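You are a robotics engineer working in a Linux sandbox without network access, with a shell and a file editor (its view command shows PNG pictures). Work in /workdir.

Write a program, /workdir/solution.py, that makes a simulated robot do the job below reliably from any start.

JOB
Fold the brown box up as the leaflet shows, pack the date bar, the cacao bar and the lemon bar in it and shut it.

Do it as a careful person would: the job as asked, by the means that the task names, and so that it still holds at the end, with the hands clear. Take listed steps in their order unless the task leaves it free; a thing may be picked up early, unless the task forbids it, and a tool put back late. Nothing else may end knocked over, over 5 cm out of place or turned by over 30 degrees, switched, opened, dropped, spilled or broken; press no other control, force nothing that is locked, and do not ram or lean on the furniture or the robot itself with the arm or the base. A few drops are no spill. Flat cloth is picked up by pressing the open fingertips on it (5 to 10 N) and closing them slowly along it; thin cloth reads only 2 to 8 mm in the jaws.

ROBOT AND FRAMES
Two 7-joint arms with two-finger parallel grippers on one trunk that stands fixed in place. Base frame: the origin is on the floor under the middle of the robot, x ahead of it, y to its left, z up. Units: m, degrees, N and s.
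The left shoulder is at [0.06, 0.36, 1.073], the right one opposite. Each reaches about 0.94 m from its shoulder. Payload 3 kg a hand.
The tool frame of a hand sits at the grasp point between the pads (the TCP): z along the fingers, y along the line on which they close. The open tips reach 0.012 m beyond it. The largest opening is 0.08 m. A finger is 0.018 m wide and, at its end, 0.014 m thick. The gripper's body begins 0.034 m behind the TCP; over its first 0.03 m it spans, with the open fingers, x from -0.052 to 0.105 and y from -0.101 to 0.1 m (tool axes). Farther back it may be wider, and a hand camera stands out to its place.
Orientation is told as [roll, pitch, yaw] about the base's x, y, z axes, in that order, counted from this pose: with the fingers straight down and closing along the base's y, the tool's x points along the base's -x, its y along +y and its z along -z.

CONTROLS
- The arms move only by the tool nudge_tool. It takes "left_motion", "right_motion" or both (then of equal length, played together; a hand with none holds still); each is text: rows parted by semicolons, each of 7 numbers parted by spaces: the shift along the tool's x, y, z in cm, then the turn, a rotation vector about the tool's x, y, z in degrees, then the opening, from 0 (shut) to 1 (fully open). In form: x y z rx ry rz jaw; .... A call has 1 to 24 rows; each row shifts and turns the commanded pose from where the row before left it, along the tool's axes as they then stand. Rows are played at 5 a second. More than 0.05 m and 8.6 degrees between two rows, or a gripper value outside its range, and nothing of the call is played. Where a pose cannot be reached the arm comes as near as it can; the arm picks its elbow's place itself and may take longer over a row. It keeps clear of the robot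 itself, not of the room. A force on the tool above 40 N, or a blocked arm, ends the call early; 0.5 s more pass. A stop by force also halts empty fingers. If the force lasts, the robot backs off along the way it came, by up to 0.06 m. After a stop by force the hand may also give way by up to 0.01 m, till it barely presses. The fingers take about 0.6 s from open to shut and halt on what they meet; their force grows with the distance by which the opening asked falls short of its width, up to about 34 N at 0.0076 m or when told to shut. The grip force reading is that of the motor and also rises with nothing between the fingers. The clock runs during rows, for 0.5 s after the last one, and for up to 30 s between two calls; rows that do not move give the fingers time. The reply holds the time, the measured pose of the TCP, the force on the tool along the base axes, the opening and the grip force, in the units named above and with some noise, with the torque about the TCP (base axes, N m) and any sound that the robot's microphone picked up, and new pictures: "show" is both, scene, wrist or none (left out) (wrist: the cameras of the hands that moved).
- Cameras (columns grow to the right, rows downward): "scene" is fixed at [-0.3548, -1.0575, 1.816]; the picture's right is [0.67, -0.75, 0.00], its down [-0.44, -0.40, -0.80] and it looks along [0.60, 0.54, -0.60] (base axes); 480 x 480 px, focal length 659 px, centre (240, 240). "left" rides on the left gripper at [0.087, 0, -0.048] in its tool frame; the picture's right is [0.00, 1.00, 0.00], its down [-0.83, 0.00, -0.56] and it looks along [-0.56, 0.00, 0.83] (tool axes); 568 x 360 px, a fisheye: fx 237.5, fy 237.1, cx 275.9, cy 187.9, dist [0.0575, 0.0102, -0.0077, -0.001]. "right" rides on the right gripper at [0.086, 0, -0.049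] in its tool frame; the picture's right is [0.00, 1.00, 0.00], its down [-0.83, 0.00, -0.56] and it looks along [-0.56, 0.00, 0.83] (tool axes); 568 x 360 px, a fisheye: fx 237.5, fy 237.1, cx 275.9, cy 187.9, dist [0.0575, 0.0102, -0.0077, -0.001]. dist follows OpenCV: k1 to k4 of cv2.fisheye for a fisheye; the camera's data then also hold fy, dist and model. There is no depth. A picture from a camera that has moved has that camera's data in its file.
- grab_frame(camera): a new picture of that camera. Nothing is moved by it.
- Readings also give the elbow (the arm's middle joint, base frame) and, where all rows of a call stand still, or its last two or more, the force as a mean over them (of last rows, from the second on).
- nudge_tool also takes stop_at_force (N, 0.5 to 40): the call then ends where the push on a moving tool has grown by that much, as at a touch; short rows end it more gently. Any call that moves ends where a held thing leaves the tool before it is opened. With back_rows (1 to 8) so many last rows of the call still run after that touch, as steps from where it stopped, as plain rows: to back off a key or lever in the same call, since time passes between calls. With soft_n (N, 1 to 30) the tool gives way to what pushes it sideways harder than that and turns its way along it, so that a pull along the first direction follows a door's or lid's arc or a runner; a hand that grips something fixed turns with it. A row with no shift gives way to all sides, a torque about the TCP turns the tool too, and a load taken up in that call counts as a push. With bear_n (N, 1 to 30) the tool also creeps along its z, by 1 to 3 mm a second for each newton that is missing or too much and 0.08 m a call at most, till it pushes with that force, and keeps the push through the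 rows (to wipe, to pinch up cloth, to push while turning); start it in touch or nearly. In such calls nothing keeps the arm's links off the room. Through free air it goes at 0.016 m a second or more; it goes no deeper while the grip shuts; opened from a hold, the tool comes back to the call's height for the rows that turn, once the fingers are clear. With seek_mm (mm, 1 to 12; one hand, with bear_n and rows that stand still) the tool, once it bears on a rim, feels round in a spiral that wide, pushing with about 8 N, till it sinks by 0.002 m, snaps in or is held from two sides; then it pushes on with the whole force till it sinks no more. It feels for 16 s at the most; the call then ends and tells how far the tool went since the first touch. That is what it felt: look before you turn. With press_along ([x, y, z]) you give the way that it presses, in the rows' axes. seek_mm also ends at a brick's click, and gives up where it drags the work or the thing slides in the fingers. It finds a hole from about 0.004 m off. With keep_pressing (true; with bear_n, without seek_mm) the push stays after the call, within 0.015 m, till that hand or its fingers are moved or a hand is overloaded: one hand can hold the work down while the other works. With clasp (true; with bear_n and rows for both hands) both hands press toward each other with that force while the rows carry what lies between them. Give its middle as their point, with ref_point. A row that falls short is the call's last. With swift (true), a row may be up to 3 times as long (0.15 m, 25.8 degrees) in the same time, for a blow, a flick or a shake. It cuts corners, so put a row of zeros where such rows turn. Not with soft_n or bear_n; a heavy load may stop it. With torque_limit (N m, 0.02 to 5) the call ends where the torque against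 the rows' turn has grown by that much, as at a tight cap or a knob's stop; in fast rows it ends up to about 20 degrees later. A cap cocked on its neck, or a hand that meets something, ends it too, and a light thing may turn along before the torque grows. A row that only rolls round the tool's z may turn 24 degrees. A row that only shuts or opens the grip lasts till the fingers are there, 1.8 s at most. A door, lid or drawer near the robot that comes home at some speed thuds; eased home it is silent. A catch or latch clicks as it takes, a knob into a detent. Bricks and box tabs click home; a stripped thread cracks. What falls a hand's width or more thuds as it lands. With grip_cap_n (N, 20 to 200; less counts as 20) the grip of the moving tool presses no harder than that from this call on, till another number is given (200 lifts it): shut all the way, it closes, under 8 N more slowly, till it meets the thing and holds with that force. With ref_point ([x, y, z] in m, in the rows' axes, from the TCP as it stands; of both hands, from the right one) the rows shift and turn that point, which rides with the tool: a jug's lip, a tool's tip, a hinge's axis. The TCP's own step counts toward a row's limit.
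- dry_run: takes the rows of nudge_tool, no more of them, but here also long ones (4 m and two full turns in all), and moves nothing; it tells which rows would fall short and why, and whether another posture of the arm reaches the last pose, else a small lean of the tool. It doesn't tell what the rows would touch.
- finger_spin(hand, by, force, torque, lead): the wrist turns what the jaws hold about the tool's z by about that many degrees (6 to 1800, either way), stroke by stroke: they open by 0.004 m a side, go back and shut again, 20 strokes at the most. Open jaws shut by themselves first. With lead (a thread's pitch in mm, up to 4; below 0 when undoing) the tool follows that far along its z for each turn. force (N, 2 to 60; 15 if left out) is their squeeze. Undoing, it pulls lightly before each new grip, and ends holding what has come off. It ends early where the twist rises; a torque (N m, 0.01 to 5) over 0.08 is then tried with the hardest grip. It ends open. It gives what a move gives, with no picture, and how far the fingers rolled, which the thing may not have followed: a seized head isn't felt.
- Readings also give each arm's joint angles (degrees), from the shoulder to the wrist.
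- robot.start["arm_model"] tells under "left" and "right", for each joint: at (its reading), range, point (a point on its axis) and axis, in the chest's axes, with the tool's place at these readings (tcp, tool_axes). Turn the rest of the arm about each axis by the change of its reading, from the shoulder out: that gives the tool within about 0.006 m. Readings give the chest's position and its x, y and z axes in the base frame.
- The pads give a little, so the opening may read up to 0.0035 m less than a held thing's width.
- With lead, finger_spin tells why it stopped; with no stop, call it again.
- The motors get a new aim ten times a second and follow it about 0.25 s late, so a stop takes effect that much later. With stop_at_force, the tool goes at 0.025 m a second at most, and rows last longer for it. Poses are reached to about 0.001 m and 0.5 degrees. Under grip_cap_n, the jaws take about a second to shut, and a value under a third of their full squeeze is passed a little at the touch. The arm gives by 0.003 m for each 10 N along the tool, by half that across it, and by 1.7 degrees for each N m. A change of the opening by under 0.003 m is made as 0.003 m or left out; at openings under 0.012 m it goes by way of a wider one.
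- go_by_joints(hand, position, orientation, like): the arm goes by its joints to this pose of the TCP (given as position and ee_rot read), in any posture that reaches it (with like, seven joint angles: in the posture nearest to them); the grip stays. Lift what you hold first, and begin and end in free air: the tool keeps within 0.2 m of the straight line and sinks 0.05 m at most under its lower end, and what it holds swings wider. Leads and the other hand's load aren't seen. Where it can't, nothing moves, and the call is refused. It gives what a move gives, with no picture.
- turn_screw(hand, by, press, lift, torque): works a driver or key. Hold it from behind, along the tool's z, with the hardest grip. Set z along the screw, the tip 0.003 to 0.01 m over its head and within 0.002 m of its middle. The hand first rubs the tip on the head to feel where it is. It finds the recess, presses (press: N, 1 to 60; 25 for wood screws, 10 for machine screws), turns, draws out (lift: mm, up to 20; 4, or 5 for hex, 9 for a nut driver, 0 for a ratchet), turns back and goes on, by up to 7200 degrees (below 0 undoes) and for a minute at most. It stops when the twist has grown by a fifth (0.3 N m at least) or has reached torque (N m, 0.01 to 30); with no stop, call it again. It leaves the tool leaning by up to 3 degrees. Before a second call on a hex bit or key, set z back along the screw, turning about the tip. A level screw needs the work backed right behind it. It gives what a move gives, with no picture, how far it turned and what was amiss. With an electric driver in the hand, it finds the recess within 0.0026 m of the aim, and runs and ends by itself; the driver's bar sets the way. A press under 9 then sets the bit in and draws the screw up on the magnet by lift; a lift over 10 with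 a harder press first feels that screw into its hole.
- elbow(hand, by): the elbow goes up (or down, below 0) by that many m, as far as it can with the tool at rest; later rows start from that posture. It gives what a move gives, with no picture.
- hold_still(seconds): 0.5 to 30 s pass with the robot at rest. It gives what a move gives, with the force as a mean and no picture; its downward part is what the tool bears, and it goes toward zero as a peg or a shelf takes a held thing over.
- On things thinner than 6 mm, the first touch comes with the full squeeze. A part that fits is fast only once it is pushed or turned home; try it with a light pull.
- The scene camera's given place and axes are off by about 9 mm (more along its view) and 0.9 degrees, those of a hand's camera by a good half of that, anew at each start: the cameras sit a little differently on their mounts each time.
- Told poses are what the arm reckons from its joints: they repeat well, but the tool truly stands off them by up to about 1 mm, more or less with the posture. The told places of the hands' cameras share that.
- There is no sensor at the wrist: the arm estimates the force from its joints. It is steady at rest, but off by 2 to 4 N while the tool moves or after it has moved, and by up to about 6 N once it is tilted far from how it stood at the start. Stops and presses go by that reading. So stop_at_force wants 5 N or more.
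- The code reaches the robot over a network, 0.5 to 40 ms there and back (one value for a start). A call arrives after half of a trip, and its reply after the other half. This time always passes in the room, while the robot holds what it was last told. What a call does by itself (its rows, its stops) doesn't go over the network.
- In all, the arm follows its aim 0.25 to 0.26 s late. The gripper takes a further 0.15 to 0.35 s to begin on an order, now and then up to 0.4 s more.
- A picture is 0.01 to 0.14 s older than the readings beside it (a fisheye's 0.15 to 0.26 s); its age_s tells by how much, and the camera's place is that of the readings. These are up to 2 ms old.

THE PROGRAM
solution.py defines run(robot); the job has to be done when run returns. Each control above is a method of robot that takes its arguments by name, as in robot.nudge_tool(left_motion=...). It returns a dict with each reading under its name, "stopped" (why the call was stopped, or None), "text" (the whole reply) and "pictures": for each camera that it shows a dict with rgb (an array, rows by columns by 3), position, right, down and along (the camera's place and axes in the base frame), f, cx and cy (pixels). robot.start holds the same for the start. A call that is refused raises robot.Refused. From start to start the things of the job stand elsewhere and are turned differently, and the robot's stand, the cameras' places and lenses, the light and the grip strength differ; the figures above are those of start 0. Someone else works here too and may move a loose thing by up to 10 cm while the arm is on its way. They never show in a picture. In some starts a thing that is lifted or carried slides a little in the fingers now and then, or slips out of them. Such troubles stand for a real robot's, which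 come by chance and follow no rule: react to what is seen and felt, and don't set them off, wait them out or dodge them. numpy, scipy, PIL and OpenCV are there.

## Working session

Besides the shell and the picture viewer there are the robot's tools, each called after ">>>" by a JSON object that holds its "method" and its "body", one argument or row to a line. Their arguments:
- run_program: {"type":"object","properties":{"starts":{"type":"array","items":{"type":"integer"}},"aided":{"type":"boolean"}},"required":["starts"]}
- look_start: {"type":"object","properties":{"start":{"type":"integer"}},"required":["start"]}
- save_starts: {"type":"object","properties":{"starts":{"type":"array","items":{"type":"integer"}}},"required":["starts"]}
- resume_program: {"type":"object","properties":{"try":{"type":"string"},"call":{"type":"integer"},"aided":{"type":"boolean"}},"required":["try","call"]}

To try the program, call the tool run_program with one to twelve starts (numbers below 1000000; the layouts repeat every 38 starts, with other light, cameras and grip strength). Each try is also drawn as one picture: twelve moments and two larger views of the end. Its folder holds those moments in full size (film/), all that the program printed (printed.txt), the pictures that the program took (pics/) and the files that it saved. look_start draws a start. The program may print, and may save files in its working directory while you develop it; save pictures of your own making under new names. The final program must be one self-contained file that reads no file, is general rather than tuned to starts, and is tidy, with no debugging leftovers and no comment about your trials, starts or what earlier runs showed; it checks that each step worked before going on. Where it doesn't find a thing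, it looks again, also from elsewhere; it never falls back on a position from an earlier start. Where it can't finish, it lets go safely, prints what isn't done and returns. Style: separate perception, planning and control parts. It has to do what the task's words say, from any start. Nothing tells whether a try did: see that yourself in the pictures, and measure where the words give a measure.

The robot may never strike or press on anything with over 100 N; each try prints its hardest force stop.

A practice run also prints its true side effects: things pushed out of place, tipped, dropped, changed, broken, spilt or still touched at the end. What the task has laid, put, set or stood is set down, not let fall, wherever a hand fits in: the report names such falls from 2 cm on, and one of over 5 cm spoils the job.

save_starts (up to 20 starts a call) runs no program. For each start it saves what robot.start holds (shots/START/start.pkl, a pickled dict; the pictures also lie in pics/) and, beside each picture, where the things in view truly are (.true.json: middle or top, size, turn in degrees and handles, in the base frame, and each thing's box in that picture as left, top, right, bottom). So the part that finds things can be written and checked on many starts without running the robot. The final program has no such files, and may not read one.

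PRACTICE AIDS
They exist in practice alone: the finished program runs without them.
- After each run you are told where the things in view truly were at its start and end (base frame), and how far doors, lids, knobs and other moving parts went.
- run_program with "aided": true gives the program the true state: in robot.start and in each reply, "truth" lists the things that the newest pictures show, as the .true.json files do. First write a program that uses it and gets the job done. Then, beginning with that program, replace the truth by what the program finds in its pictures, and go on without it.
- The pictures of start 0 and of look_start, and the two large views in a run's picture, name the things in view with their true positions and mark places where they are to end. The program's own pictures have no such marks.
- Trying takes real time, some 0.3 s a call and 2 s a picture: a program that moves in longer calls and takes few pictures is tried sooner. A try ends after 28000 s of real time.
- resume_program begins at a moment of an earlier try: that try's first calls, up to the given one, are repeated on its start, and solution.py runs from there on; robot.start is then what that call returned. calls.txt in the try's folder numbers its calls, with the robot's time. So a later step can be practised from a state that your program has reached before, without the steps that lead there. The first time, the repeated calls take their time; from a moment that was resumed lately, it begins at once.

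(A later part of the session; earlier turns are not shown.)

>>> {"method": "resume_program", "body": {
  "try": "085_start180",
  "call": 296,
  "aided": true
}}

```text
start 180: the program ran to its end; ended at 962 s after 350 calls; force stops 0; side effects: bar date broken; bar cacao broken; picture: runs/087_start180/film.png
truly, at the start (base frame, m): brown box middle [0.675, -0.139, 0.741], turned 172.0 degrees; date bar middle [0.665, 0.169, 0.749], turned 80.0 degrees; brown box inside top [0.674, -0.141, 0.743], turned 172.0 degrees; cacao bar middle [0.762, 0.066, 0.749], turned 70.0 degrees; lemon bar middle [0.769, 0.19, 0.749], turned 7.0 degrees; pothos cutting middle [0.669, 0.285, 0.824], turned -20.0 degrees; pothos cutting middle [0.723, 0.285, 0.824], turned 20.0 degrees; glass tube middle [0.669, 0.375, 0.813], turned -90.0 degrees; pothos cutting middle [0.777, 0.285, 0.824], turned -5.0 degrees; glass tube middle [0.723, 0.375, 0.813], turned -90.0 degrees; brown box right back ear middle [0.56, -0.217, 0.741], turned to 0.0 degrees (shut 90.0, open 0.0); brown box right side middle [0.572, -0.125, 0.741], turned to 0.0 degrees (shut 90.0, open 0.0); cutting holder middle [0.75, 0.285, 0.777], turned -90.0 degrees; pothos cutting middle [0.831, 0.285, 0.824], turned 10.0 degrees; glass tube middle [0.777, 0.375, 0.813], turned -90.0 degrees; brown box right lid wing middle [0.557, -0.309, 0.741], turned to 0.0 degrees (shut 90.0, open 0.0)
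truly, at the end (base frame, m): brown box middle [0.604, -0.147, 0.741], turned 163.0 degrees; date bar middle [0.651, 0.127, 0.749], turned 79.0 degrees; brown box inside top [0.604, -0.149, 0.743], turned 163.0 degrees; cacao bar middle [0.762, 0.066, 0.749], turned 70.0 degrees; lemon bar middle [0.769, 0.19, 0.749], turned 7.0 degrees; brown box left front ear middle [0.677, -0.097, 0.763], turned to 89.5 degrees (shut 90.0, open 0.0); brown box front wall middle [0.625, -0.078, 0.763], turned to 89.3 degrees (shut 90.0, open 0.0); brown box wall top middle [0.624, -0.081, 0.785], turned to 88.8 degrees (shut 90.0, open 0.0); brown box lid flap middle [0.539, -0.365, 0.841], turned to 62.2 degrees (shut 90.0, open 0.0); brown box inner wall middle [0.623, -0.085, 0.763], turned to 90.2 degrees (shut 90.0, open 0.0); cutting holder middle [0.75, 0.285, 0.777], turned -90.0 degrees; brown box right front ear middle [0.572, -0.066, 0.763], turned to 89.5 degrees (shut 90.0, open 0.0); pothos cutting middle [0.777, 0.285, 0.824], turned -5.0 degrees; pothos cutting middle [0.723, 0.285, 0.824], turned 20.0 degrees; pothos cutting middle [0.831, 0.285, 0.824], turned 10.0 degrees; pothos cutting middle [0.669, 0.285, 0.824], turned -20.0 degrees
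truly, parts that move: brown box right back ear turns from 90 (shut) to 0 (open) degrees: 0 at the start, -4.1 to 172 on the way, 91.2 at the end; brown box right side turns from 90 (shut) to 0 (open) degrees: 0 at the start, 0 to 136.9 on the way, 89.9 at the end; brown box right lid wing turns from 90 (shut) to 0 (open) degrees: 0 at the start, 0 to 172 on the way, 88.6 at the end; brown box right front ear turns from 90 (shut) to 0 (open) degrees: -0 at the start, -4.1 to 172 on the way, 89.5 at the end; brown box inner wall turns from 90 (shut) to 0 (open) degrees: 0 at the start, 0 to 101.6 on the way, 90.2 at the end; brown box back wall turns from 90 (shut) to 0 (open) degrees: -0 at the start, -1.3 to 83 on the way, 27.8 at the end; brown box left side turns from 90 (shut) to 0 (open) degrees: 0 at the start, 0 to 136.4 on the way, 89 at the end; brown box front wall turns from 90 (shut) to 0 (open) degrees: -0 at the start, -0 to 92.3 on the way, 89.3 at the end
0.0496 [0.6531, 0.1265, 0.7569]
date cap 31 26.0/19!(1.8) 31.2/0(1.3) 50.2/0(1.1)
date cap 28.5 30.7/0(1.5) 28.3/2(1.3) 50.3/0(1.1)
date cap 26 26.5/7(1.7) 26.8/5(1.3) 49.8/0(1.2)
date cap 23.5 25.8/15(2.1) 25.8/15(1.3) 49.8/0(1.1)
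date cap 21 25.6/19(1.9) 25.3/18(1.3) 50.3/0(1.1)
date cap 18.5 25.1/19(1.9) 25.1/18(1.3) 50.1/0(1.1)
cacao 28.0/21(1.8) 50.1/0(0.9) 28.0/24(1.3) 50.0/0(1.2)
200 32.0 32.0/0>32.0/0 32.0/0>32.0/0 32.0/0>32.0/0
200 31.7 32.0/0>32.0/0 32.0/0>32.0/0 32.0/0>32.0/0
200 31.4 31.0/0>31.0/0 31.0/0>31.0/0 31.0/0>31.0/0
200 31.1 31.0/0>31.0/0 31.0/0>31.0/0 31.0/0>31.0/0
200 30.8 31.0/0>31.0/0 31.0/0>31.0/0 31.0/0>31.0/0
200 30.5 31.0/0>31.0/0 31.0/0>31.0/0 31.0/0>31.0/0
200 30.2 30.5/2>30.5/3 30.5/0L>30.5/0 30.5/0L>30.5/0
200 29.9 30.3/3>30.3/3 29.2/7>29.2/7 29.1/7>29.1/7
200 29.6 29.8/3>29.8/2 29.1/8>29.1/8 29.8/3>29.8/3
200 29.3 29.7/4>29.7/4 29.1/7>29.1/7 29.8/3>29.8/2
200 29.0 29.6/4>29.7/4 29.6/4>29.6/4 29.6/4>29.6/4
200 28.7 29.6/4>29.6/4 29.6/4>29.6/4 29.6/4>29.6/4
200 28.4 29.2/4!L>29.3/6 29.5/5>29.5/4 29.3/5!>29.0/4!
200 28.1 28.2/14!>29.1/5 27.8/0!L>28.6/4 28.6/4>28.6/4
200 27.8 28.6/4>28.6/3 28.6/4>28.6/4 28.6/4>28.6/4
200 27.5 26.3/34!L>26.2/34 28.1/3>28.1/4 28.1/4>28.1/4
200 27.2 28.0/4>28.0/5 28.0/5>28.0/4 28.0/4>28.0/5
200 26.9 27.7/5!L>27.9/6 27.1/15>26.6/39! 27.5/4>27.5/4
20 32.0 31.6/0>31.6/0 31.6/0>31.6/0 31.6/0L>31.6/0
20 31.7 33.6/0>30.6/0 31.6/0L>31.6/0 31.6/0>31.6/0
20 31.4 33.8/0>30.8/0 31.8/0>31.8/0 32.3/0>32.3/0
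20 31.1 30.8/0>30.8/0 30.8/0L>30.8/0 31.8/0L>31.8/0
20 30.8 30.8/0>30.8/0 30.8/0L>30.8/0 30.2/0L>30.2/0
20 30.5 30.6/0>30.6/0 30.1/0L>30.1/0 32.3/0>32.3/0
20 30.2 30.3/0>30.3/0 31.7/0L>31.7/0 29.1/0L>29.1/0
20 29.9 29.5/0>29.5/0 30.9/0L>30.9/0 31.9/0>28.9/0
20 29.6 29.9/0>29.9/0 29.9/0L>29.9/0 28.9/0L>28.9/0
20 29.3 29.1/0>29.1/0 30.1/0L>30.1/0 29.2/0L>29.2/0
20 29.0 29.2/0>29.2/0 28.5/0L>28.5/0 28.6/0>28.6/0
20 28.7 28.6/0L>28.6/0 29.6/0L>29.6/0 29.1/0>29.1/0
20 28.4 29.5/0>29.5/0 28.1/2L>28.1/3 28.3/1>28.3/0
20 28.1 29.7/0>29.7/0 29.7/0L>29.7/0 28.3/1>28.3/1
20 27.8 27.0/7>27.0/7 30.0/0L>27.6/3 28.2/2L>28.2/2
20 27.5 28.4/0>28.4/0 27.0/8!L>27.0/8 28.1/3L>28.2/3
20 27.2 28.7/0>28.7/0 29.7/0L>27.5/3 27.0/7!L>27.0/7
20 26.9 25.6/34L>25.6/34 27.5/4L>27.5/4 27.4/4L>27.4/4
```

```bash
cd /workdir; ls; wc -l dev/src/*; cat dev/src/d_ctrl*
```

```text
dev
pics
runs
shots
solution.py
start0
   71 dev/src/a_base.py
   20 dev/src/b_aid.py
  446 dev/src/b_see.py
  411 dev/src/c_plan.py
  132 dev/src/d_ctrl.py
  504 dev/src/e_job.py
   85 dev/src/z_dev.py
 1669 total
# ------------------------------------------------------------------- control
class Arms:
    """Plays waypoints and keeps track of the commanded poses."""

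    def __init__(self, robot):
        self.robot = robot
        self.reply = robot.start
        self.postures = {hand: robot.start[hand + "_joint angles"] for hand in HANDS}
        self.aim = {hand: self.measured(hand) for hand in HANDS}
        self.strayed = set()
        self.clicks = 0

    def measured(self, hand):
        axes = Rotation.from_euler("xyz", self.reply[hand + "_ee_rot"], degrees=True).as_matrix()
        swing = np.cross([0, 0, 1], axes[:, 2])
        swing *= np.degrees(np.arccos(min(1.0, axes[2, 2]))) / max(np.linalg.norm(swing), 1e-9)
        twist = turn(-swing) @ axes
        yaw = wrap(np.degrees(np.arctan2(twist[1, 0], twist[0, 0])), YAW_MIDDLE[hand])
        position = np.array(self.reply[hand + "_position"]) * 1000 - [0, 0, TABLE_Z]
        return np.array([*position, yaw, *swing[:2], min(80.0, self.opening(hand))])

    def opening(self, hand):
        return self.reply[hand + "_opening"] * 1000

    def holds(self, hand, thinnest, thickest):
        return thinnest < self.opening(hand) < thickest and self.reply[hand + "_grip_force"] > 1.5

    def twisted(self, hand):
        """Whether the arm has drifted into a posture with its shoulder turned over."""
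        return abs(self.reply[hand + "_joint angles"][2]) > 70

    def settle(self, hand):
        """Count on from where the hand truly is."""
        self.aim[hand] = with_jaw(self.measured(hand), self.aim[hand][6])

    def play(self, paths, step=40.0, spin=8.0, carrying=False, **options):
        """Move each hand through its waypoints, all starting together."""
        rows = {hand: subdivide(self.aim[hand], path, step, spin) for hand, path in paths.items()}
        count = max(map(len, rows.values()))
        rows = {hand: ways + ways[-1:] * (count - len(ways)) for hand, ways in rows.items()}
        for first in range(0, count, 24):
            text = self.nudge({hand: ways[first:first + 24] for hand, ways in rows.items()}, options)
            if self.reply["stopped"]:
                if carrying or "held thing" not in text:
                    raise Halt(self.reply["stopped"])
                # Card that gives in the jaws is reported as lost, so the rest is still played.
                done = min(first + int(re.search(r"stopped in row (\d+)", text)[1]), count - 1)
                self.play({hand: ways[done:] for hand, ways in rows.items()}, step, spin, **options)
                return
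        if self.strayed & set(paths):
            raise Halt("a pose is out of reach")

    def nudge(self, rows, options):
        motions = {hand + "_motion": ";".join(map(self.row, [self.aim[hand]] + ways, ways))
                   for hand, ways in rows.items()}
        try:
            self.reply = self.robot.nudge_tool(**motions, **options)
        except self.robot.Refused as refusal:
            raise Halt(str(refusal)) from refusal
        debug_reply(self) #dbg
        text = self.reply["text"]
        self.clicks += text.count("click")
        for hand, ways in rows.items():
            self.aim[hand] = ways[-1]
            if self.reply["stopped"]:
                self.settle(hand)
            miss = self.measured(hand) - self.aim[hand]
            self.strayed.discard(hand)
            if hand + " hand out of reach" in text and max(np.linalg.norm(miss[:3]), 2 * np.linalg.norm(miss[3:6])) > 8:
                self.strayed.add(hand)
        return text

    @staticmethod
    def row(start, goal):
        axes = attitude(start)
        spin = Rotation.from_matrix(axes.T @ attitude(goal)).as_rotvec(degrees=True)
        return " ".join("%.4f" % v for v in (*(axes.T @ (goal - start)[:3] / 10), *spin, goal[6] / 80))

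    def lower(self, hand, goal, slack):
        """Come down gently; a touch within `slack` of the goal counts as there."""
        try:
            self.play({hand: [goal]}, 10, stop_at_force=8)
        except Halt:
            if hand in self.strayed or self.aim[hand][2] > goal[2] + slack:
                raise

    def least_order(self, hand, opening):
        """The least opening to ask for that sets the jaws, which go in whole steps, where this one does.

        Asked for nearly the width that they hold, they may shut with their full force. The hand has to be empty.
        """
        way = self.aim[hand]

        def reached(order):
            self.play({hand: [with_jaw(way, order)] * 3})
            reading = self.opening(hand)
            self.play({hand: [way] * 3})
            return reading

        step = reached(opening)
        for less in (0.5, 0.25, 0.125):
            if reached(opening - less) > step - 0.5:
                opening -= less
        debug("JAW", step, opening) #dbg
        return opening

    def retreat(self, hand):
        """Open what is held and draw back along the fingers, whatever they meet."""
        start = self.aim[hand]
        if self.holds(hand, 1.2, 80):
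            start = with_jaw(start, min(80, self.opening(hand) + 12))
        back = shifted(start, ROOM, -np.clip(110 - start[2], 0, 70) * attitude(start)[:, 2])
        for path in ([start] * 5, [back], [raised(back, max(0, 250 - back[2]))]):
            try:
                self.play({hand: path}, 20, grip_cap_n=200)
            except Halt:
                continue

    def unwind(self, hand, goal):
        """Go by the joints to a pose in free air, in a posture like the first one."""
        orientation = Rotation.from_matrix(attitude(goal) @ DOWN).as_euler("xyz", degrees=True)
        position = (goal[:3] + [0, 0, TABLE_Z]) / 1000
        try:
            self.reply = self.robot.go_by_joints(hand=hand, position=position.tolist(),
                                                 orientation=orientation.tolist(), like=list(self.postures[hand]))
        except self.robot.Refused:
            debug("UNWIND REFUSED", hand) #dbg
            return
        debug("UNWOUND", hand, self.reply[hand + "_joint angles"]) #dbg
        self.strayed.discard(hand)
```

```bash
cd /workdir; cat dev/src/e_job*
```

```text
# ------------------------------------------------------------------- the job
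ATTEMPTS = 5


class Job:
    """The steps of the leaflet, each of them checked by a look and repeated where it hasn't worked."""

    def __init__(self, robot):
        self.robot = robot
        self.arms = Arms(robot)
        self.scene = Scene()

    def steps(self):
        return [
            ("finding the box and the bars", self.survey),
            ("folding up the first side", self.first_side),
            ("folding up the second side", self.second_side),
            ("turning in the ears", self.ears),
            ("raising the front wall", self.front_wall),
            ("rolling the front wall over the ears", self.roll),
            ("folding the lid's flap and wings", self.flap_and_wings),
            ("raising the back wall", self.back_wall),
            ("packing the bars", self.pack),
            ("shutting the lid", self.shut),
        ]

    # Getting about

    def travel(self, hand, goal, height=90.0):
        """Go up, across and down to the goal, clear of the box."""
        arms, scene = self.arms, self.scene
        if scene.box is not None:
            height = max(height, np.vstack(plates(scene.box, scene.bends))[:, 2].max() + 35)
        start = arms.aim[hand]
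        up = [raised(start, height - start[2])] if start[2] < height - 5 else []
        arms.play({hand: up + [raised(goal, max(0, height - goal[2]))]})
        arms.settle(hand)
        arms.play({hand: [goal] * 2}, 25)

    def aside(self, hand):
        way = self.arms.aim[hand]
        return np.r_[500, lane(self.scene) + (380 if hand == "left" else -340), ALOFT, way[3], 0, 0, way[6]]

    def step_aside(self, hand):
        if np.linalg.norm((self.aside(hand) - self.arms.aim[hand])[:3]) > 10:
            self.safely(self.travel, hand, self.aside(hand), ALOFT)

    def safely(self, action, *arguments):
        """Carry out an action; if it is broken off, get both hands free."""
        try:
            action(*arguments)
        except Halt:
            debug_halt() #dbg
            self.let_go()

    def let_go(self, hands=HANDS):
        """Raise the hands clear of everything, and bring the arms aside in a plain posture."""
        for hand in hands:
            self.arms.retreat(hand)
        for hand in hands:
            self.arms.unwind(hand, np.r_[self.aside(hand)[:2], 260, 0, 0, 0, 0])
            self.arms.settle(hand)

    # Looking

    def view(self, hand, pose):
        self.safely(self.travel, hand, pose, ALOFT)
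        return self.scene.view(hand, self.robot.grab_frame(camera=hand)["pictures"][hand])

    def look(self, outcomes=({},), along=70.0):
        """Look down on the box with the right hand; gives the view."""
        scene = self.scene
        self.let_go([hand for hand in HANDS if self.arms.twisted(hand)])
        self.step_aside("left")
        guess, elsewhere = scene.box, [Place(600, y, 180) for y in (-30, -230, 120)]
        for _ in range(6):
            view = self.view("right", overlook("right", guess.world((0, along)), wrap(guess.yaw, 225, 180)))
            if scene.find_box(view, outcomes):
                debug_look(self) #dbg
                if np.linalg.norm(scene.box.xy - guess.xy) < 40 and abs(wrap(scene.box.yaw - guess.yaw)) < 15:
                    return view
                guess = scene.box
            elif elsewhere:
                guess = elsewhere.pop(0)
        raise Trouble("the box cannot be found")

    def survey(self):
        scene = self.scene
        view = scene.view("right", self.robot.start["pictures"]["right"])
        elsewhere = [(450, -150), (450, -330), (450, 30), (490, -240)]
        while not (scene.find_blank(view) and self.calibrate()):
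            if not elsewhere:
                raise Trouble("the flat box cannot be made out")
            self.step_aside("left")
            view = self.view("right", overlook("right", elsewhere.pop(0), 180, 0, 340))
        self.find_bars()

    def calibrate(self):
        """Look at the flat box from several sides with both hands; tells whether the views agree."""
        centre = self.scene.box.world((0, 60))
        self.step_aside("left")
        right = [self.view("right", overlook("right", centre + (0, y), facing))
                 for y, facing in ((90, 125), (0, 180), (-90, 260))]
        self.step_aside("right")
        near = (590, max(centre[1] + 170, -40))
        left = [self.view("left", overlook("left", near, facing, 8, 320)) for facing in (205, 150)]
        return self.scene.calibrate({"left": left, "right": right})

    def find_bars(self):
        """Find the loose bars, and chart what else stands on the table."""
        self.step_aside("right")
        names, views = self.scene.loose, []
        for shift in ((0, 0), (0, 130), (-30, -80)):
            views += [self.view("left", pose) for pose in vantages(shift)]
            names = [name for name in names if not self.scene.find_bar(views[-3:], name)]
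            if not names:
                self.scene.chart_clutter(views)
                debug_bars(self) #dbg
                return
        raise Trouble("the %s bar cannot be found" % names[0])

    # Moving the box

    def bring(self, name, slack=8.0):
        """Move the box to a station, unless it lies within `slack` of it."""
        scene = self.scene
        goal = station(scene, name)
        debug("GOAL", name, goal) #dbg
        standing = [side for side, wall in SIDES.items() if scene.bends.get(wall + " side", 0) > 50]
        for limit in slack + np.arange(0, 10, 2) + 4 * (not standing):
            box = scene.box
            goal = Place(*goal.xy, wrap(goal.yaw, box.yaw))
            if np.linalg.norm(goal.xy - box.xy) < limit and abs(goal.yaw - box.yaw) < min(limit - 3, 12):
                return
            self.step_aside("left")
            self.safely(*((self.carry, goal, standing[0]) if standing else (self.drag, goal)))
            self.look()
        raise Trouble("the box cannot be moved")

    def drag(self, goal):
        """Draw the flat box along under two fingertips, first away from the bars."""
        arms, box = self.arms, self.scene.box
        # The fingers slip on the card, so they go a little farther than it has to.
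        slip = (goal.xy - box.xy) / 5
        press = waypoint("right", ROOM, (*box.xy - slip / 2, CARD - 6), 180, jaw=80)
        self.travel("right", raised(press, 18))
        arms.play({"right": [press]}, 4); report(self, "pressed")
        end = Place(*goal.xy + slip, goal.yaw)
        path = slide_path(press, box, [Place(box.xy[0], min(box.xy[1], end.xy[1]), box.yaw), end])
        self.scene.box = goal
        arms.play({"right": path}, 8); report(self, "dragged")
        arms.play({"right": [raised(path[-1], 15)]})

    def carry(self, goal, side):
        """Take the box by a side wall and slide it, turning it where it has most room."""
        arms, box = self.arms, self.scene.box
        spin = goal.yaw - box.yaw
        grip = astride("right", box, side, (0, 10, 20 if self.scene.loose else 36), 0, 56, spin=spin)
        self.travel("right", raised(grip, 45))
        self.grip_wall("right", [grip] * 2 + [with_jaw(grip, 0)] * 4)
        path = slide_path(with_jaw(grip, 0), box, [Place(*np.minimum(box.xy, goal.xy), box.yaw + spin / 2), goal])
        self.scene.box = goal
        arms.play({"right": path}, carrying=True); report(self, "carried")
        free = with_jaw(path[-1], 50)
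        arms.play({"right": [free] * 4 + [raised(free, 45)]}, 25)

    def grip_wall(self, hand, path):
        self.arms.play({hand: path}, 20); report(self, "gripped")
        if not self.arms.holds(hand, 1.2, 8):
            raise Halt("the wall is not in the jaws")

    def hold_wall(self, hand, side, end):
        """Hold the box by a side wall near one end."""
        box = self.scene.box
        grip = side_grip(hand, box, side, end)
        self.travel(hand, side_grip(hand, box, side, end, up=65))
        self.grip_wall(hand, [grip] * 2 + [with_jaw(grip, 0)] * 4)

    def release_wall(self, hand, side, end, lean=18.0, jaw=50.0):
        above = side_grip(hand, self.scene.box, side, end, lean, jaw, 70)
        self.arms.play({hand: [with_jaw(self.arms.aim[hand], jaw)] * 3 + [above]}, 25)

    # Folding

    def achieve(self, name, outcomes, action, *arguments, along=70.0):
        """Repeat an action at a station till the first of the outcomes is seen from that far along the box."""
        for _ in range(ATTEMPTS):
            self.bring(name)
            self.safely(action, *arguments)
            self.look(outcomes, along)
            if self.scene.shows(outcomes[0]):
                return
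            self.let_go()
        raise Trouble("the card does not stay folded")

    def fold(self, worker, path, hold):
        """One hand holds the box down while the other takes a panel round."""
        arms, holder = self.arms, other(worker)
        enter, lift, over, leave = path
        goals = {worker: raised(enter[0], 10), holder: raised(hold, PRESS + 12)}
        for hand in ("right", "left"):
            self.travel(hand, goals[hand])
        arms.play({worker: enter, holder: ease_down(hold)}, 7); report(self, "entered")
        arms.play({worker: lift}, 10); report(self, "lifted")
        arms.play({worker: over}, 12); report(self, "over", worker)
        arms.play({worker: leave}, 25)
        arms.play({holder: [raised(hold, PRESS + 12)]})

    def first_side(self):
        side = near_side(self.scene.box)[0]

        def action():
            box, outward = self.scene.box, 90 - 90 * side
            path = fold_path("left", box, (side * SIDE_X, near_side(box)[1]), outward, SIDE_L, 139, 28)
            self.fold("left", path, hold_down("right", box, (-40 * side, 55 * side), outward + 115, 15))

        self.achieve("side", outcomes_of(SIDES[side] + " side", 68, 30, 0), action)

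    def second_side(self):
        side = -1 if "right side" in self.scene.bends else 1

        def action():
            box, worker = self.scene.box, SIDES[side]
            path = fold_path(worker, box, (side * SIDE_X, -46), 90 - 90 * side, SIDE_L, 139, 26)
            self.fold(worker, path, hold_down(other(worker), box, (-40 * side, 35), 90 + 90 * side, 6))

        self.achieve("front", outcomes_of(SIDES[side] + " side", 68, 30, 0), action)

    def ears(self):
        def action(side, end):
            arms, worker, holder = self.arms, SIDES[side], SIDES[-side]
            enter, sweep, pinch, leave = ear_path(worker, self.scene.box, side, end)
            if worker == "right":
                self.travel(worker, enter[0])
            self.hold_wall(holder, -side, -end)
            if worker == "left":
                self.travel(worker, enter[0])
            arms.play({worker: enter[1:]}, 20)
            arms.play({worker: sweep}, 10); report(self, "swept", "left")
            arms.play({worker: pinch}); report(self, "pinched", "left")
            arms.play({worker: leave}, 15)
            self.release_wall(holder, -side, -end)

        for side, end in ((1, -1), (-1, 1), (1, 1), (-1, -1)):
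            self.achieve("front", outcomes_of(ear_name(side, end), 92, 40, 0), action, side, end)

    def front_wall(self):
        def action():
            arms, length = self.arms, WALL_L + TOP_L + INNER_L
            enter, lift, over, leave = fold_path("left", self.scene.box, (-10, -WALL_Y), -90, length, 86, 30, -20)
            self.hold_wall("right", 1, 1)
            self.travel("left", raised(enter[0], 10))
            arms.play({"left": enter, "right": [raised(arms.aim["right"], -2)]}, 7); report(self, "entered", "left")
            arms.play({"left": lift}, 10); report(self, "lifted", "left")
            arms.play({"left": over}, 12); report(self, "over", "left")
            arms.play({"left": leave}, 25)
            self.release_wall("right", 1, 1)

        self.achieve("front", outcomes_of("front wall", 38, 0), action)

    def roll(self):
        def shape(front, top, inner, sides):
            return {"front wall": front, "wall top": top, "inner wall": inner, "right side": sides, "left side": sides}

        outcomes = [shape(89, 87, 92, 89.5), shape(52, 49, 2, 68), shape(40, 25, 0, 68), shape(38, 0, 0, 68)]
        self.achieve("roll", outcomes, self.roll_over)

    def roll_over(self):
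        """The left hand brings the wall over the ears while the right one sets the sides upright in turn."""
        arms, box = self.arms, self.scene.box
        enter, lift, over, down, pinch = roll_path(box, self.scene.fitted["wall top"] > 35)
        self.hold_wall("right", 1, 1)
        arms.play({"right": [side_grip("right", box, 1, 1, 0, 0, 17)]}, 3, 4); report(self, "upright", "left")
        self.travel("left", enter)
        arms.play({"left": lift}, 12); report(self, "lifted", "left")
        arms.play({"left": over[:-1]}, 10); report(self, "over", "left")
        behind = (0, 45, 10)
        for side, lean in ((-1, 22), (1, 6)):
            self.release_wall("right", -side, 1, 0, 30); report(self, "freed", "left")
            above, grip = (side_grip("right", box, side, 1, lean, 56, up) for up in (65, 20))
            arms.play({"right": [shifted(arms.aim["right"], box, behind), shifted(above, box, behind), above]})
            self.grip_wall("right", [grip] + [with_jaw(grip, 0)] * 4)
            arms.play({"right": [side_grip("right", box, side, 1, 0, 0, 18)]}, 3, 4); report(self, "upright", "left")
            if side < 0:
                arms.play({"left": over[-1:]}, 5); report(self, "over", "left")
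        self.release_wall("right", 1, 1, 0, 30); report(self, "freed", "left")
        arms.play({"right": [shifted(arms.aim["right"], box, behind), self.aside("right")]}, 30)
        arms.play({"left": down}, 5); report(self, "down", "left")
        self.lock_tabs(pinch)

    def lock_tabs(self, pinch):
        """Pinch the double wall and press it down till both tabs have clicked."""
        arms = self.arms
        free, seat = with_jaw(pinch, 30), waypoint("left", self.scene.box, (0, -WALL_Y + 4, 48), 0)
        arms.clicks = 0
        for attempt in range(3):
            if attempt:
                arms.play({"left": [raised(free, 55)] * 4 + [free]}, 10)
            self.catch_tabs(pinch, free)
            arms.play({"left": [raised(free, 55)]}, 20)
            arms.play({"left": [raised(seat, 14)] * 4 + [raised(seat, 3)]}, 20)
            arms.play({"left": [raised(seat, -15)] * 3}, 3); report(self, "seat", "left")
            arms.play({"left": [raised(seat, 14)]}, 10)
            if arms.clicks >= 2:
                return

    def catch_tabs(self, pinch, free):
        """Work the tabs into their slots; a wall whose tabs haven't caught springs after the opening jaws."""
        arms = self.arms
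        for stroke in range(4):
            arms.play({"left": [with_jaw(pinch, 22)] * 3 + [pinch] * 6}, grip_cap_n=20); report(self, "pinched", "left")
            arms.play({"left": [raised(pinch, -16 - stroke / 2)] * 3}, 3); report(self, "sunk %d" % arms.clicks, "left")
            arms.play({"left": [pinch] + [free] * 6}, 20, grip_cap_n=200); report(self, "open", "left")
            if arms.clicks >= 2 or stroke and arms.reply["left_grip_force"] < 1:
                return

    def flap_and_wings(self):
        def flap():
            box = self.scene.box
            path = fold_path("left", box, (30, FLAP_Y), 90, FLAP_L, 125, 26, -14)
            self.fold("left", path, hold_down("right", box, (-30, 153), 270, 12, -18))

        def wing(side):
            box, worker = self.scene.box, SIDES[-side]
            path = fold_path(worker, box, (side * WING_X, 214), 90 - 90 * side, WING_L, 180, 25)
            self.fold(worker, path, hold_down(other(worker), box, (-28 * side, 160), 90 + 90 * side, 20))

        self.achieve("lid", outcomes_of("flap", 64, 0), flap, along=210)
        for side, name in SIDES.items():
            self.achieve("lid", outcomes_of(name + " wing", 89, 45, 0), wing, side)

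    def back_wall(self):
        def action():
            box = self.scene.box
            enter, lift, leave = back_path(box, 45, -1.5)
            self.fold("right", (enter, lift[:6], lift[6:], leave), hold_down("left", box, (20, -35), 270, 0))

        self.achieve("pack", outcomes_of("back wall", 30, 0), action)

    # Packing

    def pack(self):
        """The first two bars go to the sides, which leaves room for the fingers around the third."""
        scene = self.scene
        self.find_bars()
        for side in (1, -1, 0):
            for _ in range(6):
                x = berth(scene, scene.loose[0])
                if x is not None and (x * side > 46 if side else abs(x) < 16):
                    del scene.loose[0]
                    break
                self.step_aside("right")
                self.safely(self.shove if x is not None and x * side > 22 else self.fetch, side)
                if not scene.find_bar([self.look()], scene.loose[0]):
                    self.find_bars()
                debug_bars(self) #dbg
            else:
                raise Trouble("the %s bar does not go in" % scene.loose[0])
        self.make_room()

    def fetch(self, side):
        """Take a bar and set it down in the box, toward one side or in the middle."""
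        arms = self.arms
        grasp, *carry = self.approach()
        jaw = arms.least_order("left", BAR_SHUT)
        arms.play({"left": [raised(grasp, 24)]}, 25)
        arms.lower("left", grasp, 3)
        arms.play({"left": [grasp, with_jaw(grasp, jaw)]}); report(self, "picked")
        if not arms.holds("left", BAR_SHUT - 1, BAR_W + 4):
            raise Halt("the bar is not in the jaws")
        box = self.scene.box
        carry = [with_jaw(way, jaw) for way in carry]
        over = in_box(box, 28 * side, jaw, BAR_LIFTS[1] - CARD - 0.5)
        porch = np.r_[carry[-1][:3], over[3:]]
        try:
            arms.play({"left": carry + [porch, np.r_[porch[:2], over[2:]], over]}, 20, carrying=True); report(self, "over")
            arms.lower("left", in_box(box, 28 * side, jaw), 8)
        except Halt:
            self.put_back(porch, grasp[2])
            raise
        free = with_jaw(arms.aim["left"], 39)
        arms.play({"left": [free] * 5 + [raised(free, 25), raised(free, 55)]}, 15); report(self, "placed")
        if side:
            self.shove(side)

    def put_back(self, porch, height):
        """Set a bar that is still held down in front of the box."""
        arms = self.arms
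        if arms.holds("left", BAR_SHUT - 1, BAR_W + 4):
            up = np.r_[arms.aim["left"][:2], height + BAR_LIFTS[1], arms.aim["left"][3:]]
            arms.play({"left": [up, np.r_[porch[:2], up[2:]]]}, 20)
            arms.lower("left", np.r_[porch[:2], height, up[3:]], 0)

    def approach(self):
        """Come to hover over a bar that a close look has confirmed; gives the path that takes it to the box."""
        scene, arms = self.scene, self.arms
        confirmed = None
        for _ in range(10):
            name, pick, pull = next_move(scene)
            scene.loose.sort(key=lambda key: key != name)
            if pull:
                self.pull_clear(name, *pull)
                confirmed = None
                continue
            hover = raised(pick[0], 105)
            if confirmed == name and np.abs(hover - arms.aim["left"]).max() < 10:
                arms.play({"left": [hover]})
                return pick
            confirmed = name if scene.find_bar([self.view("left", hover)], name) else None
            debug_bars(self) #dbg
            if not confirmed:
                self.find_bars()
        raise Trouble("the %s bar cannot be grasped" % scene.loose[0])

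    def pull_clear(self, name, start, shift):
        """Draw a bar by its top out of a place where the hand doesn't fit around it."""
        bars = self.scene.bars
        bars[name] = Place(*bars[name].xy + shift[:2], bars[name].yaw)
        debug("PULL", name, start.round(), bars[name]) #dbg
        self.draw([start, shifted(start, ROOM, shift)])

    def shove(self, side):
        """Push the bar on that side of the box toward the wall."""
        arms, box = self.arms, self.scene.box
        self.travel("left", beside_bar(box, -10 * side, 55), 0)
        arms.play({"left": [beside_bar(box, -10 * side, 22)]}, 20)
        arms.lower("left", beside_bar(box, -10 * side), 3)
        arms.play({"left": [beside_bar(box, 27 * side)] * 2}, 6); report(self, "shoved")
        arms.play({"left": [beside_bar(box, 19 * side), beside_bar(box, 19 * side, 55)]}, 15)

    def make_room(self):
        """Draw in the bars that the lid would come down on."""
        scene = self.scene
        for _ in range(4):
            view = self.look()
            found = [scene.bars[name] for name in BAR_NAMES if scene.find_bar([view], name)]
            debug_packed(self) #dbg
            strays = [bar for bar in found if in_lids_way(scene.box, bar)]
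            if not strays:
                return
            self.step_aside("right")
            for bar in strays:
                self.safely(self.draw, inward_path(scene.box, bar))

    def draw(self, path):
        """Slide a bar along under the fingertips."""
        arms, start = self.arms, path[0]
        self.travel("left", raised(start, 40), ALOFT)
        arms.lower("left", raised(start, 5), 0)
        arms.play({"left": [start] * 2}, 3); report(self, "pressed")
        arms.play({"left": path[1:]}, 8); report(self, "pulled")
        arms.play({"left": [raised(path[-1], 15)]})

    # Shutting

    def shut(self):
        def shape(back, lid, flap):
            return {"back wall": back, "lid": lid, "flap": flap}

        outcomes = [shape(87, 94, 84), shape(85, 84, 75), shape(80, 70, 64)]
        outcomes += [shape(back, lid, 64) for lid in (50, 25, 0) for back in (32, 47)]
        for _ in range(ATTEMPTS):
            self.bring("pack", 50)
            self.safely(self.close_lid)
            view = self.look(outcomes, 150)
            if self.scene.shows(outcomes[0]) and slit_shows(view, self.scene.box):
                return
        raise Trouble("the lid does not stay shut")

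    def close_lid(self):
        """The right hand brings the lid down while the left one tucks its flap in."""
        arms, box = self.arms, self.scene.box
        enter, lift, lower = lid_path(box, self.scene.fitted["back wall"])
        hold = on_front(box)
        self.travel("right", enter[0])
        self.travel("left", raised(hold, PRESS + 12))
        arms.play({"left": ease_down(hold), "right": enter[1:]}, 10); report(self, "entered", "right")
        arms.play({"right": lift}, 12); report(self, "lifted", "right")
        ready = at_flap(box, 22, 20, 24)
        arms.play({"left": [raised(hold, 10), shifted(hold, box, (0, -40, 45)), shifted(ready, box, (0, -20, 5))]}, 15)
        arms.play({"right": lower}, 6); report(self, "lowered", "right")
        arms.play({"left": [ready] + [at_flap(box, 23, bend) for bend in (40, 55, 70)]}, 8); report(self, "met", "right")
        arms.play({"left": [at_flap(box, 22, bend) for bend in (80, 92, 106, 120)]}, 8); report(self, "tucked", "right")
        stages = ((19, 120, 20), (16, 120, 20), (13, 115, 19), (10, 100, 13))
        arms.play({"right": [over_lid(box, gape, 3.5) for gape, _, _ in stages],
                   "left": [at_flap(box, *stage) for stage in stages]}); report(self, "in", "right")
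        arms.play({"left": [shifted(arms.aim["left"], box, by) for by in ((0, -14, 3), (0, -60, 25))]}, 15); report(self, "away", "right")
        for gape, push in ((5, 3), (2, 4), (0, 5)):
            arms.play({"right": [over_lid(box, gape, push)]}, 3); report(self, "pressed", "right")
        free = shifted(over_lid(box, 0), box, (0, 4, 8))
        arms.play({"right": [over_lid(box, 0), free, raised(free, 60)]}, 8); report(self, "done", "right")


def run(robot):
    job = Job(robot)
    steps = job.steps()
    for done, (_, step) in enumerate(steps):
        try:
            step()
        except Exception as trouble:
            print("Stopped: %s. Not done: %s." % (trouble, "; ".join(what for what, _ in steps[done:])))
            job.let_go()
            return
    job.step_aside("right")
```

```bash
cd /workdir; cat dev/src/a_base.py; cat dev/p/g.py; cat dev/p/mk.py; cat runs/087*/printed.txt | head -150; ls runs | tail -20
```

```text
"""Fold a roll-end mailer box, pack three bars in it and shut it."""
import re
from itertools import islice, product

import cv2
import numpy as np
from scipy.spatial.transform import Rotation

# Lengths are in mm and angles in degrees throughout; heights count from the table top.
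# Box frame: origin under the middle of the base, +y toward the lid, +x toward the right side.
HANDS = ("left", "right")
TABLE_Z = 740.0
DOWN = np.diag([-1.0, 1.0, -1.0])
CARD = 3.0
SIDE_X, SIDE_L = 81.5, 43.5
EAR_Y = 68.3
WALL_Y, WALL_L, TOP_L, INNER_L = 71.5, 43.5, 6.5, 40.5
BACK_L, LID_L = 43.1, 132.8
WING_X, WING_L = 77.0, 36.0
FLAP_Y, FLAP_L = 247.4, 35.6
SIDES = {1: "right", -1: "left"}
BAR_W, BAR_L, BAR_H, WRAPPER_L = 34.0, 95.0, 19.0, 55.0
BAR_NAMES = ("date", "cacao", "lemon")


class Trouble(Exception):
    """A step that cannot be carried out."""


class Halt(Trouble):
    """A motion that had to be broken off."""


def unit(angle):
    return np.array([np.cos(np.radians(angle)), np.sin(np.radians(angle))])


def wrap(angle, centre=0.0, period=360.0):
    return (angle - centre + period / 2) % period - period / 2 + centre


def turn(vector):
    return Rotation.from_rotvec(vector, degrees=True).as_matrix()


def other(hand):
    return "left" if hand == "right" else "right"


class Place:
    """A pose on the table."""

    def __init__(self, x, y, yaw):
        self.xy = np.array([x, y], float)
        self.yaw = float(yaw)
        self.axes = turn([0, 0, yaw])

    def world(self, points):
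        points = np.asarray(points, float)
        n = points.shape[-1]
        return points @ self.axes[:n, :n].T + np.append(self.xy, 0)[:n]

    def local(self, points):
        points = np.asarray(points, float)
        n = points.shape[-1]
        return (points - np.append(self.xy, 0)[:n]) @ self.axes[:n, :n]


ROOM = Place(0, 0, 0)


def start(robot):
    st = {'t': robot.start['t']}
    def go(*cmds, dx=0.0, **kw):
        r = robot.nudge_tool(left_motion=';'.join('%g 0 0 0 0 0 %.5f' % (dx * (-1) ** i, c / 80) for i, c in enumerate(cmds)), **kw)
        out = '%.1f/%.0f' % (r['left_opening'] * 1000, r['left_grip_force']) + ('!' if r['stopped'] else '') + '(%.1f)' % (r['t'] - st['t'])
        st['t'] = r['t']; st['r'] = r
        return out
    return go, st
def to_bar(robot, st, x, y, yaw):
    arms = Arms(robot); arms.reply = st['r']; arms.settle('left'); here = arms.aim['left'] = with_jaw(arms.aim['left'], 50)
    g = [g for g in (waypoint('left', ROOM, (x, y, 5), f, jaw=50) for f in wrap(yaw + 90, 110, 180) + np.array([0, 180])) if within_reach(g, -3)]
    g = min(g, key=lambda w: abs(w[3] - here[3]))
    arms.play({'left': [raised(here, 60), raised(g, 60), g]}, 20); st['t'] = arms.reply['t']
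import sys; sys.path.insert(0,'/workdir/dev')
from loc import final
open('/workdir/solution.py','w').write(final()+'''
def setup(robot):
    arms = Arms(robot); arms.aim['left'] = with_jaw(arms.aim['left'], 50)
    hover = arms.aim['left'].copy(); hover[4:6] = 0
    return arms, hover, np.r_[hover[:2], 17, hover[3:]]
def wg(r): return '%.1f/%.0f' % (r['left_opening'] * 1000, r['left_grip_force']) + ('!' if r['stopped'] else '')
'''+open(sys.argv[1]).read())
0.0496 [0.6531, 0.1265, 0.7569]
date cap 31 26.0/19!(1.8) 31.2/0(1.3) 50.2/0(1.1)
date cap 28.5 30.7/0(1.5) 28.3/2(1.3) 50.3/0(1.1)
date cap 26 26.5/7(1.7) 26.8/5(1.3) 49.8/0(1.2)
date cap 23.5 25.8/15(2.1) 25.8/15(1.3) 49.8/0(1.1)
date cap 21 25.6/19(1.9) 25.3/18(1.3) 50.3/0(1.1)
date cap 18.5 25.1/19(1.9) 25.1/18(1.3) 50.1/0(1.1)
cacao 28.0/21(1.8) 50.1/0(0.9) 28.0/24(1.3) 50.0/0(1.2)
200 32.0 32.0/0>32.0/0 32.0/0>32.0/0 32.0/0>32.0/0
200 31.7 32.0/0>32.0/0 32.0/0>32.0/0 32.0/0>32.0/0
200 31.4 31.0/0>31.0/0 31.0/0>31.0/0 31.0/0>31.0/0
200 31.1 31.0/0>31.0/0 31.0/0>31.0/0 31.0/0>31.0/0
200 30.8 31.0/0>31.0/0 31.0/0>31.0/0 31.0/0>31.0/0
200 30.5 31.0/0>31.0/0 31.0/0>31.0/0 31.0/0>31.0/0
200 30.2 30.5/2>30.5/3 30.5/0L>30.5/0 30.5/0L>30.5/0
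200 29.9 30.3/3>30.3/3 29.2/7>29.2/7 29.1/7>29.1/7
200 29.6 29.8/3>29.8/2 29.1/8>29.1/8 29.8/3>29.8/3
200 29.3 29.7/4>29.7/4 29.1/7>29.1/7 29.8/3>29.8/2
200 29.0 29.6/4>29.7/4 29.6/4>29.6/4 29.6/4>29.6/4
200 28.7 29.6/4>29.6/4 29.6/4>29.6/4 29.6/4>29.6/4
200 28.4 29.2/4!L>29.3/6 29.5/5>29.5/4 29.3/5!>29.0/4!
200 28.1 28.2/14!>29.1/5 27.8/0!L>28.6/4 28.6/4>28.6/4
200 27.8 28.6/4>28.6/3 28.6/4>28.6/4 28.6/4>28.6/4
200 27.5 26.3/34!L>26.2/34 28.1/3>28.1/4 28.1/4>28.1/4
200 27.2 28.0/4>28.0/5 28.0/5>28.0/4 28.0/4>28.0/5
200 26.9 27.7/5!L>27.9/6 27.1/15>26.6/39! 27.5/4>27.5/4
20 32.0 31.6/0>31.6/0 31.6/0>31.6/0 31.6/0L>31.6/0
20 31.7 33.6/0>30.6/0 31.6/0L>31.6/0 31.6/0>31.6/0
20 31.4 33.8/0>30.8/0 31.8/0>31.8/0 32.3/0>32.3/0
20 31.1 30.8/0>30.8/0 30.8/0L>30.8/0 31.8/0L>31.8/0
20 30.8 30.8/0>30.8/0 30.8/0L>30.8/0 30.2/0L>30.2/0
20 30.5 30.6/0>30.6/0 30.1/0L>30.1/0 32.3/0>32.3/0
20 30.2 30.3/0>30.3/0 31.7/0L>31.7/0 29.1/0L>29.1/0
20 29.9 29.5/0>29.5/0 30.9/0L>30.9/0 31.9/0>28.9/0
20 29.6 29.9/0>29.9/0 29.9/0L>29.9/0 28.9/0L>28.9/0
20 29.3 29.1/0>29.1/0 30.1/0L>30.1/0 29.2/0L>29.2/0
20 29.0 29.2/0>29.2/0 28.5/0L>28.5/0 28.6/0>28.6/0
20 28.7 28.6/0L>28.6/0 29.6/0L>29.6/0 29.1/0>29.1/0
20 28.4 29.5/0>29.5/0 28.1/2L>28.1/3 28.3/1>28.3/0
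20 28.1 29.7/0>29.7/0 29.7/0L>29.7/0 28.3/1>28.3/1
20 27.8 27.0/7>27.0/7 30.0/0L>27.6/3 28.2/2L>28.2/2
20 27.5 28.4/0>28.4/0 27.0/8!L>27.0/8 28.1/3L>28.2/3
20 27.2 28.7/0>28.7/0 29.7/0L>27.5/3 27.0/7!L>27.0/7
20 26.9 25.6/34L>25.6/34 27.5/4L>27.5/4 27.4/4L>27.4/4
075_start179
076_start184
077_start184
078_start184
079_start184
080_start184
081_start184
082_start184
083_start180
084_start180
085_start146
085_start147
085_start148
085_start149
085_start160
085_start179
085_start180
085_start184
086_start180
087_start180
```

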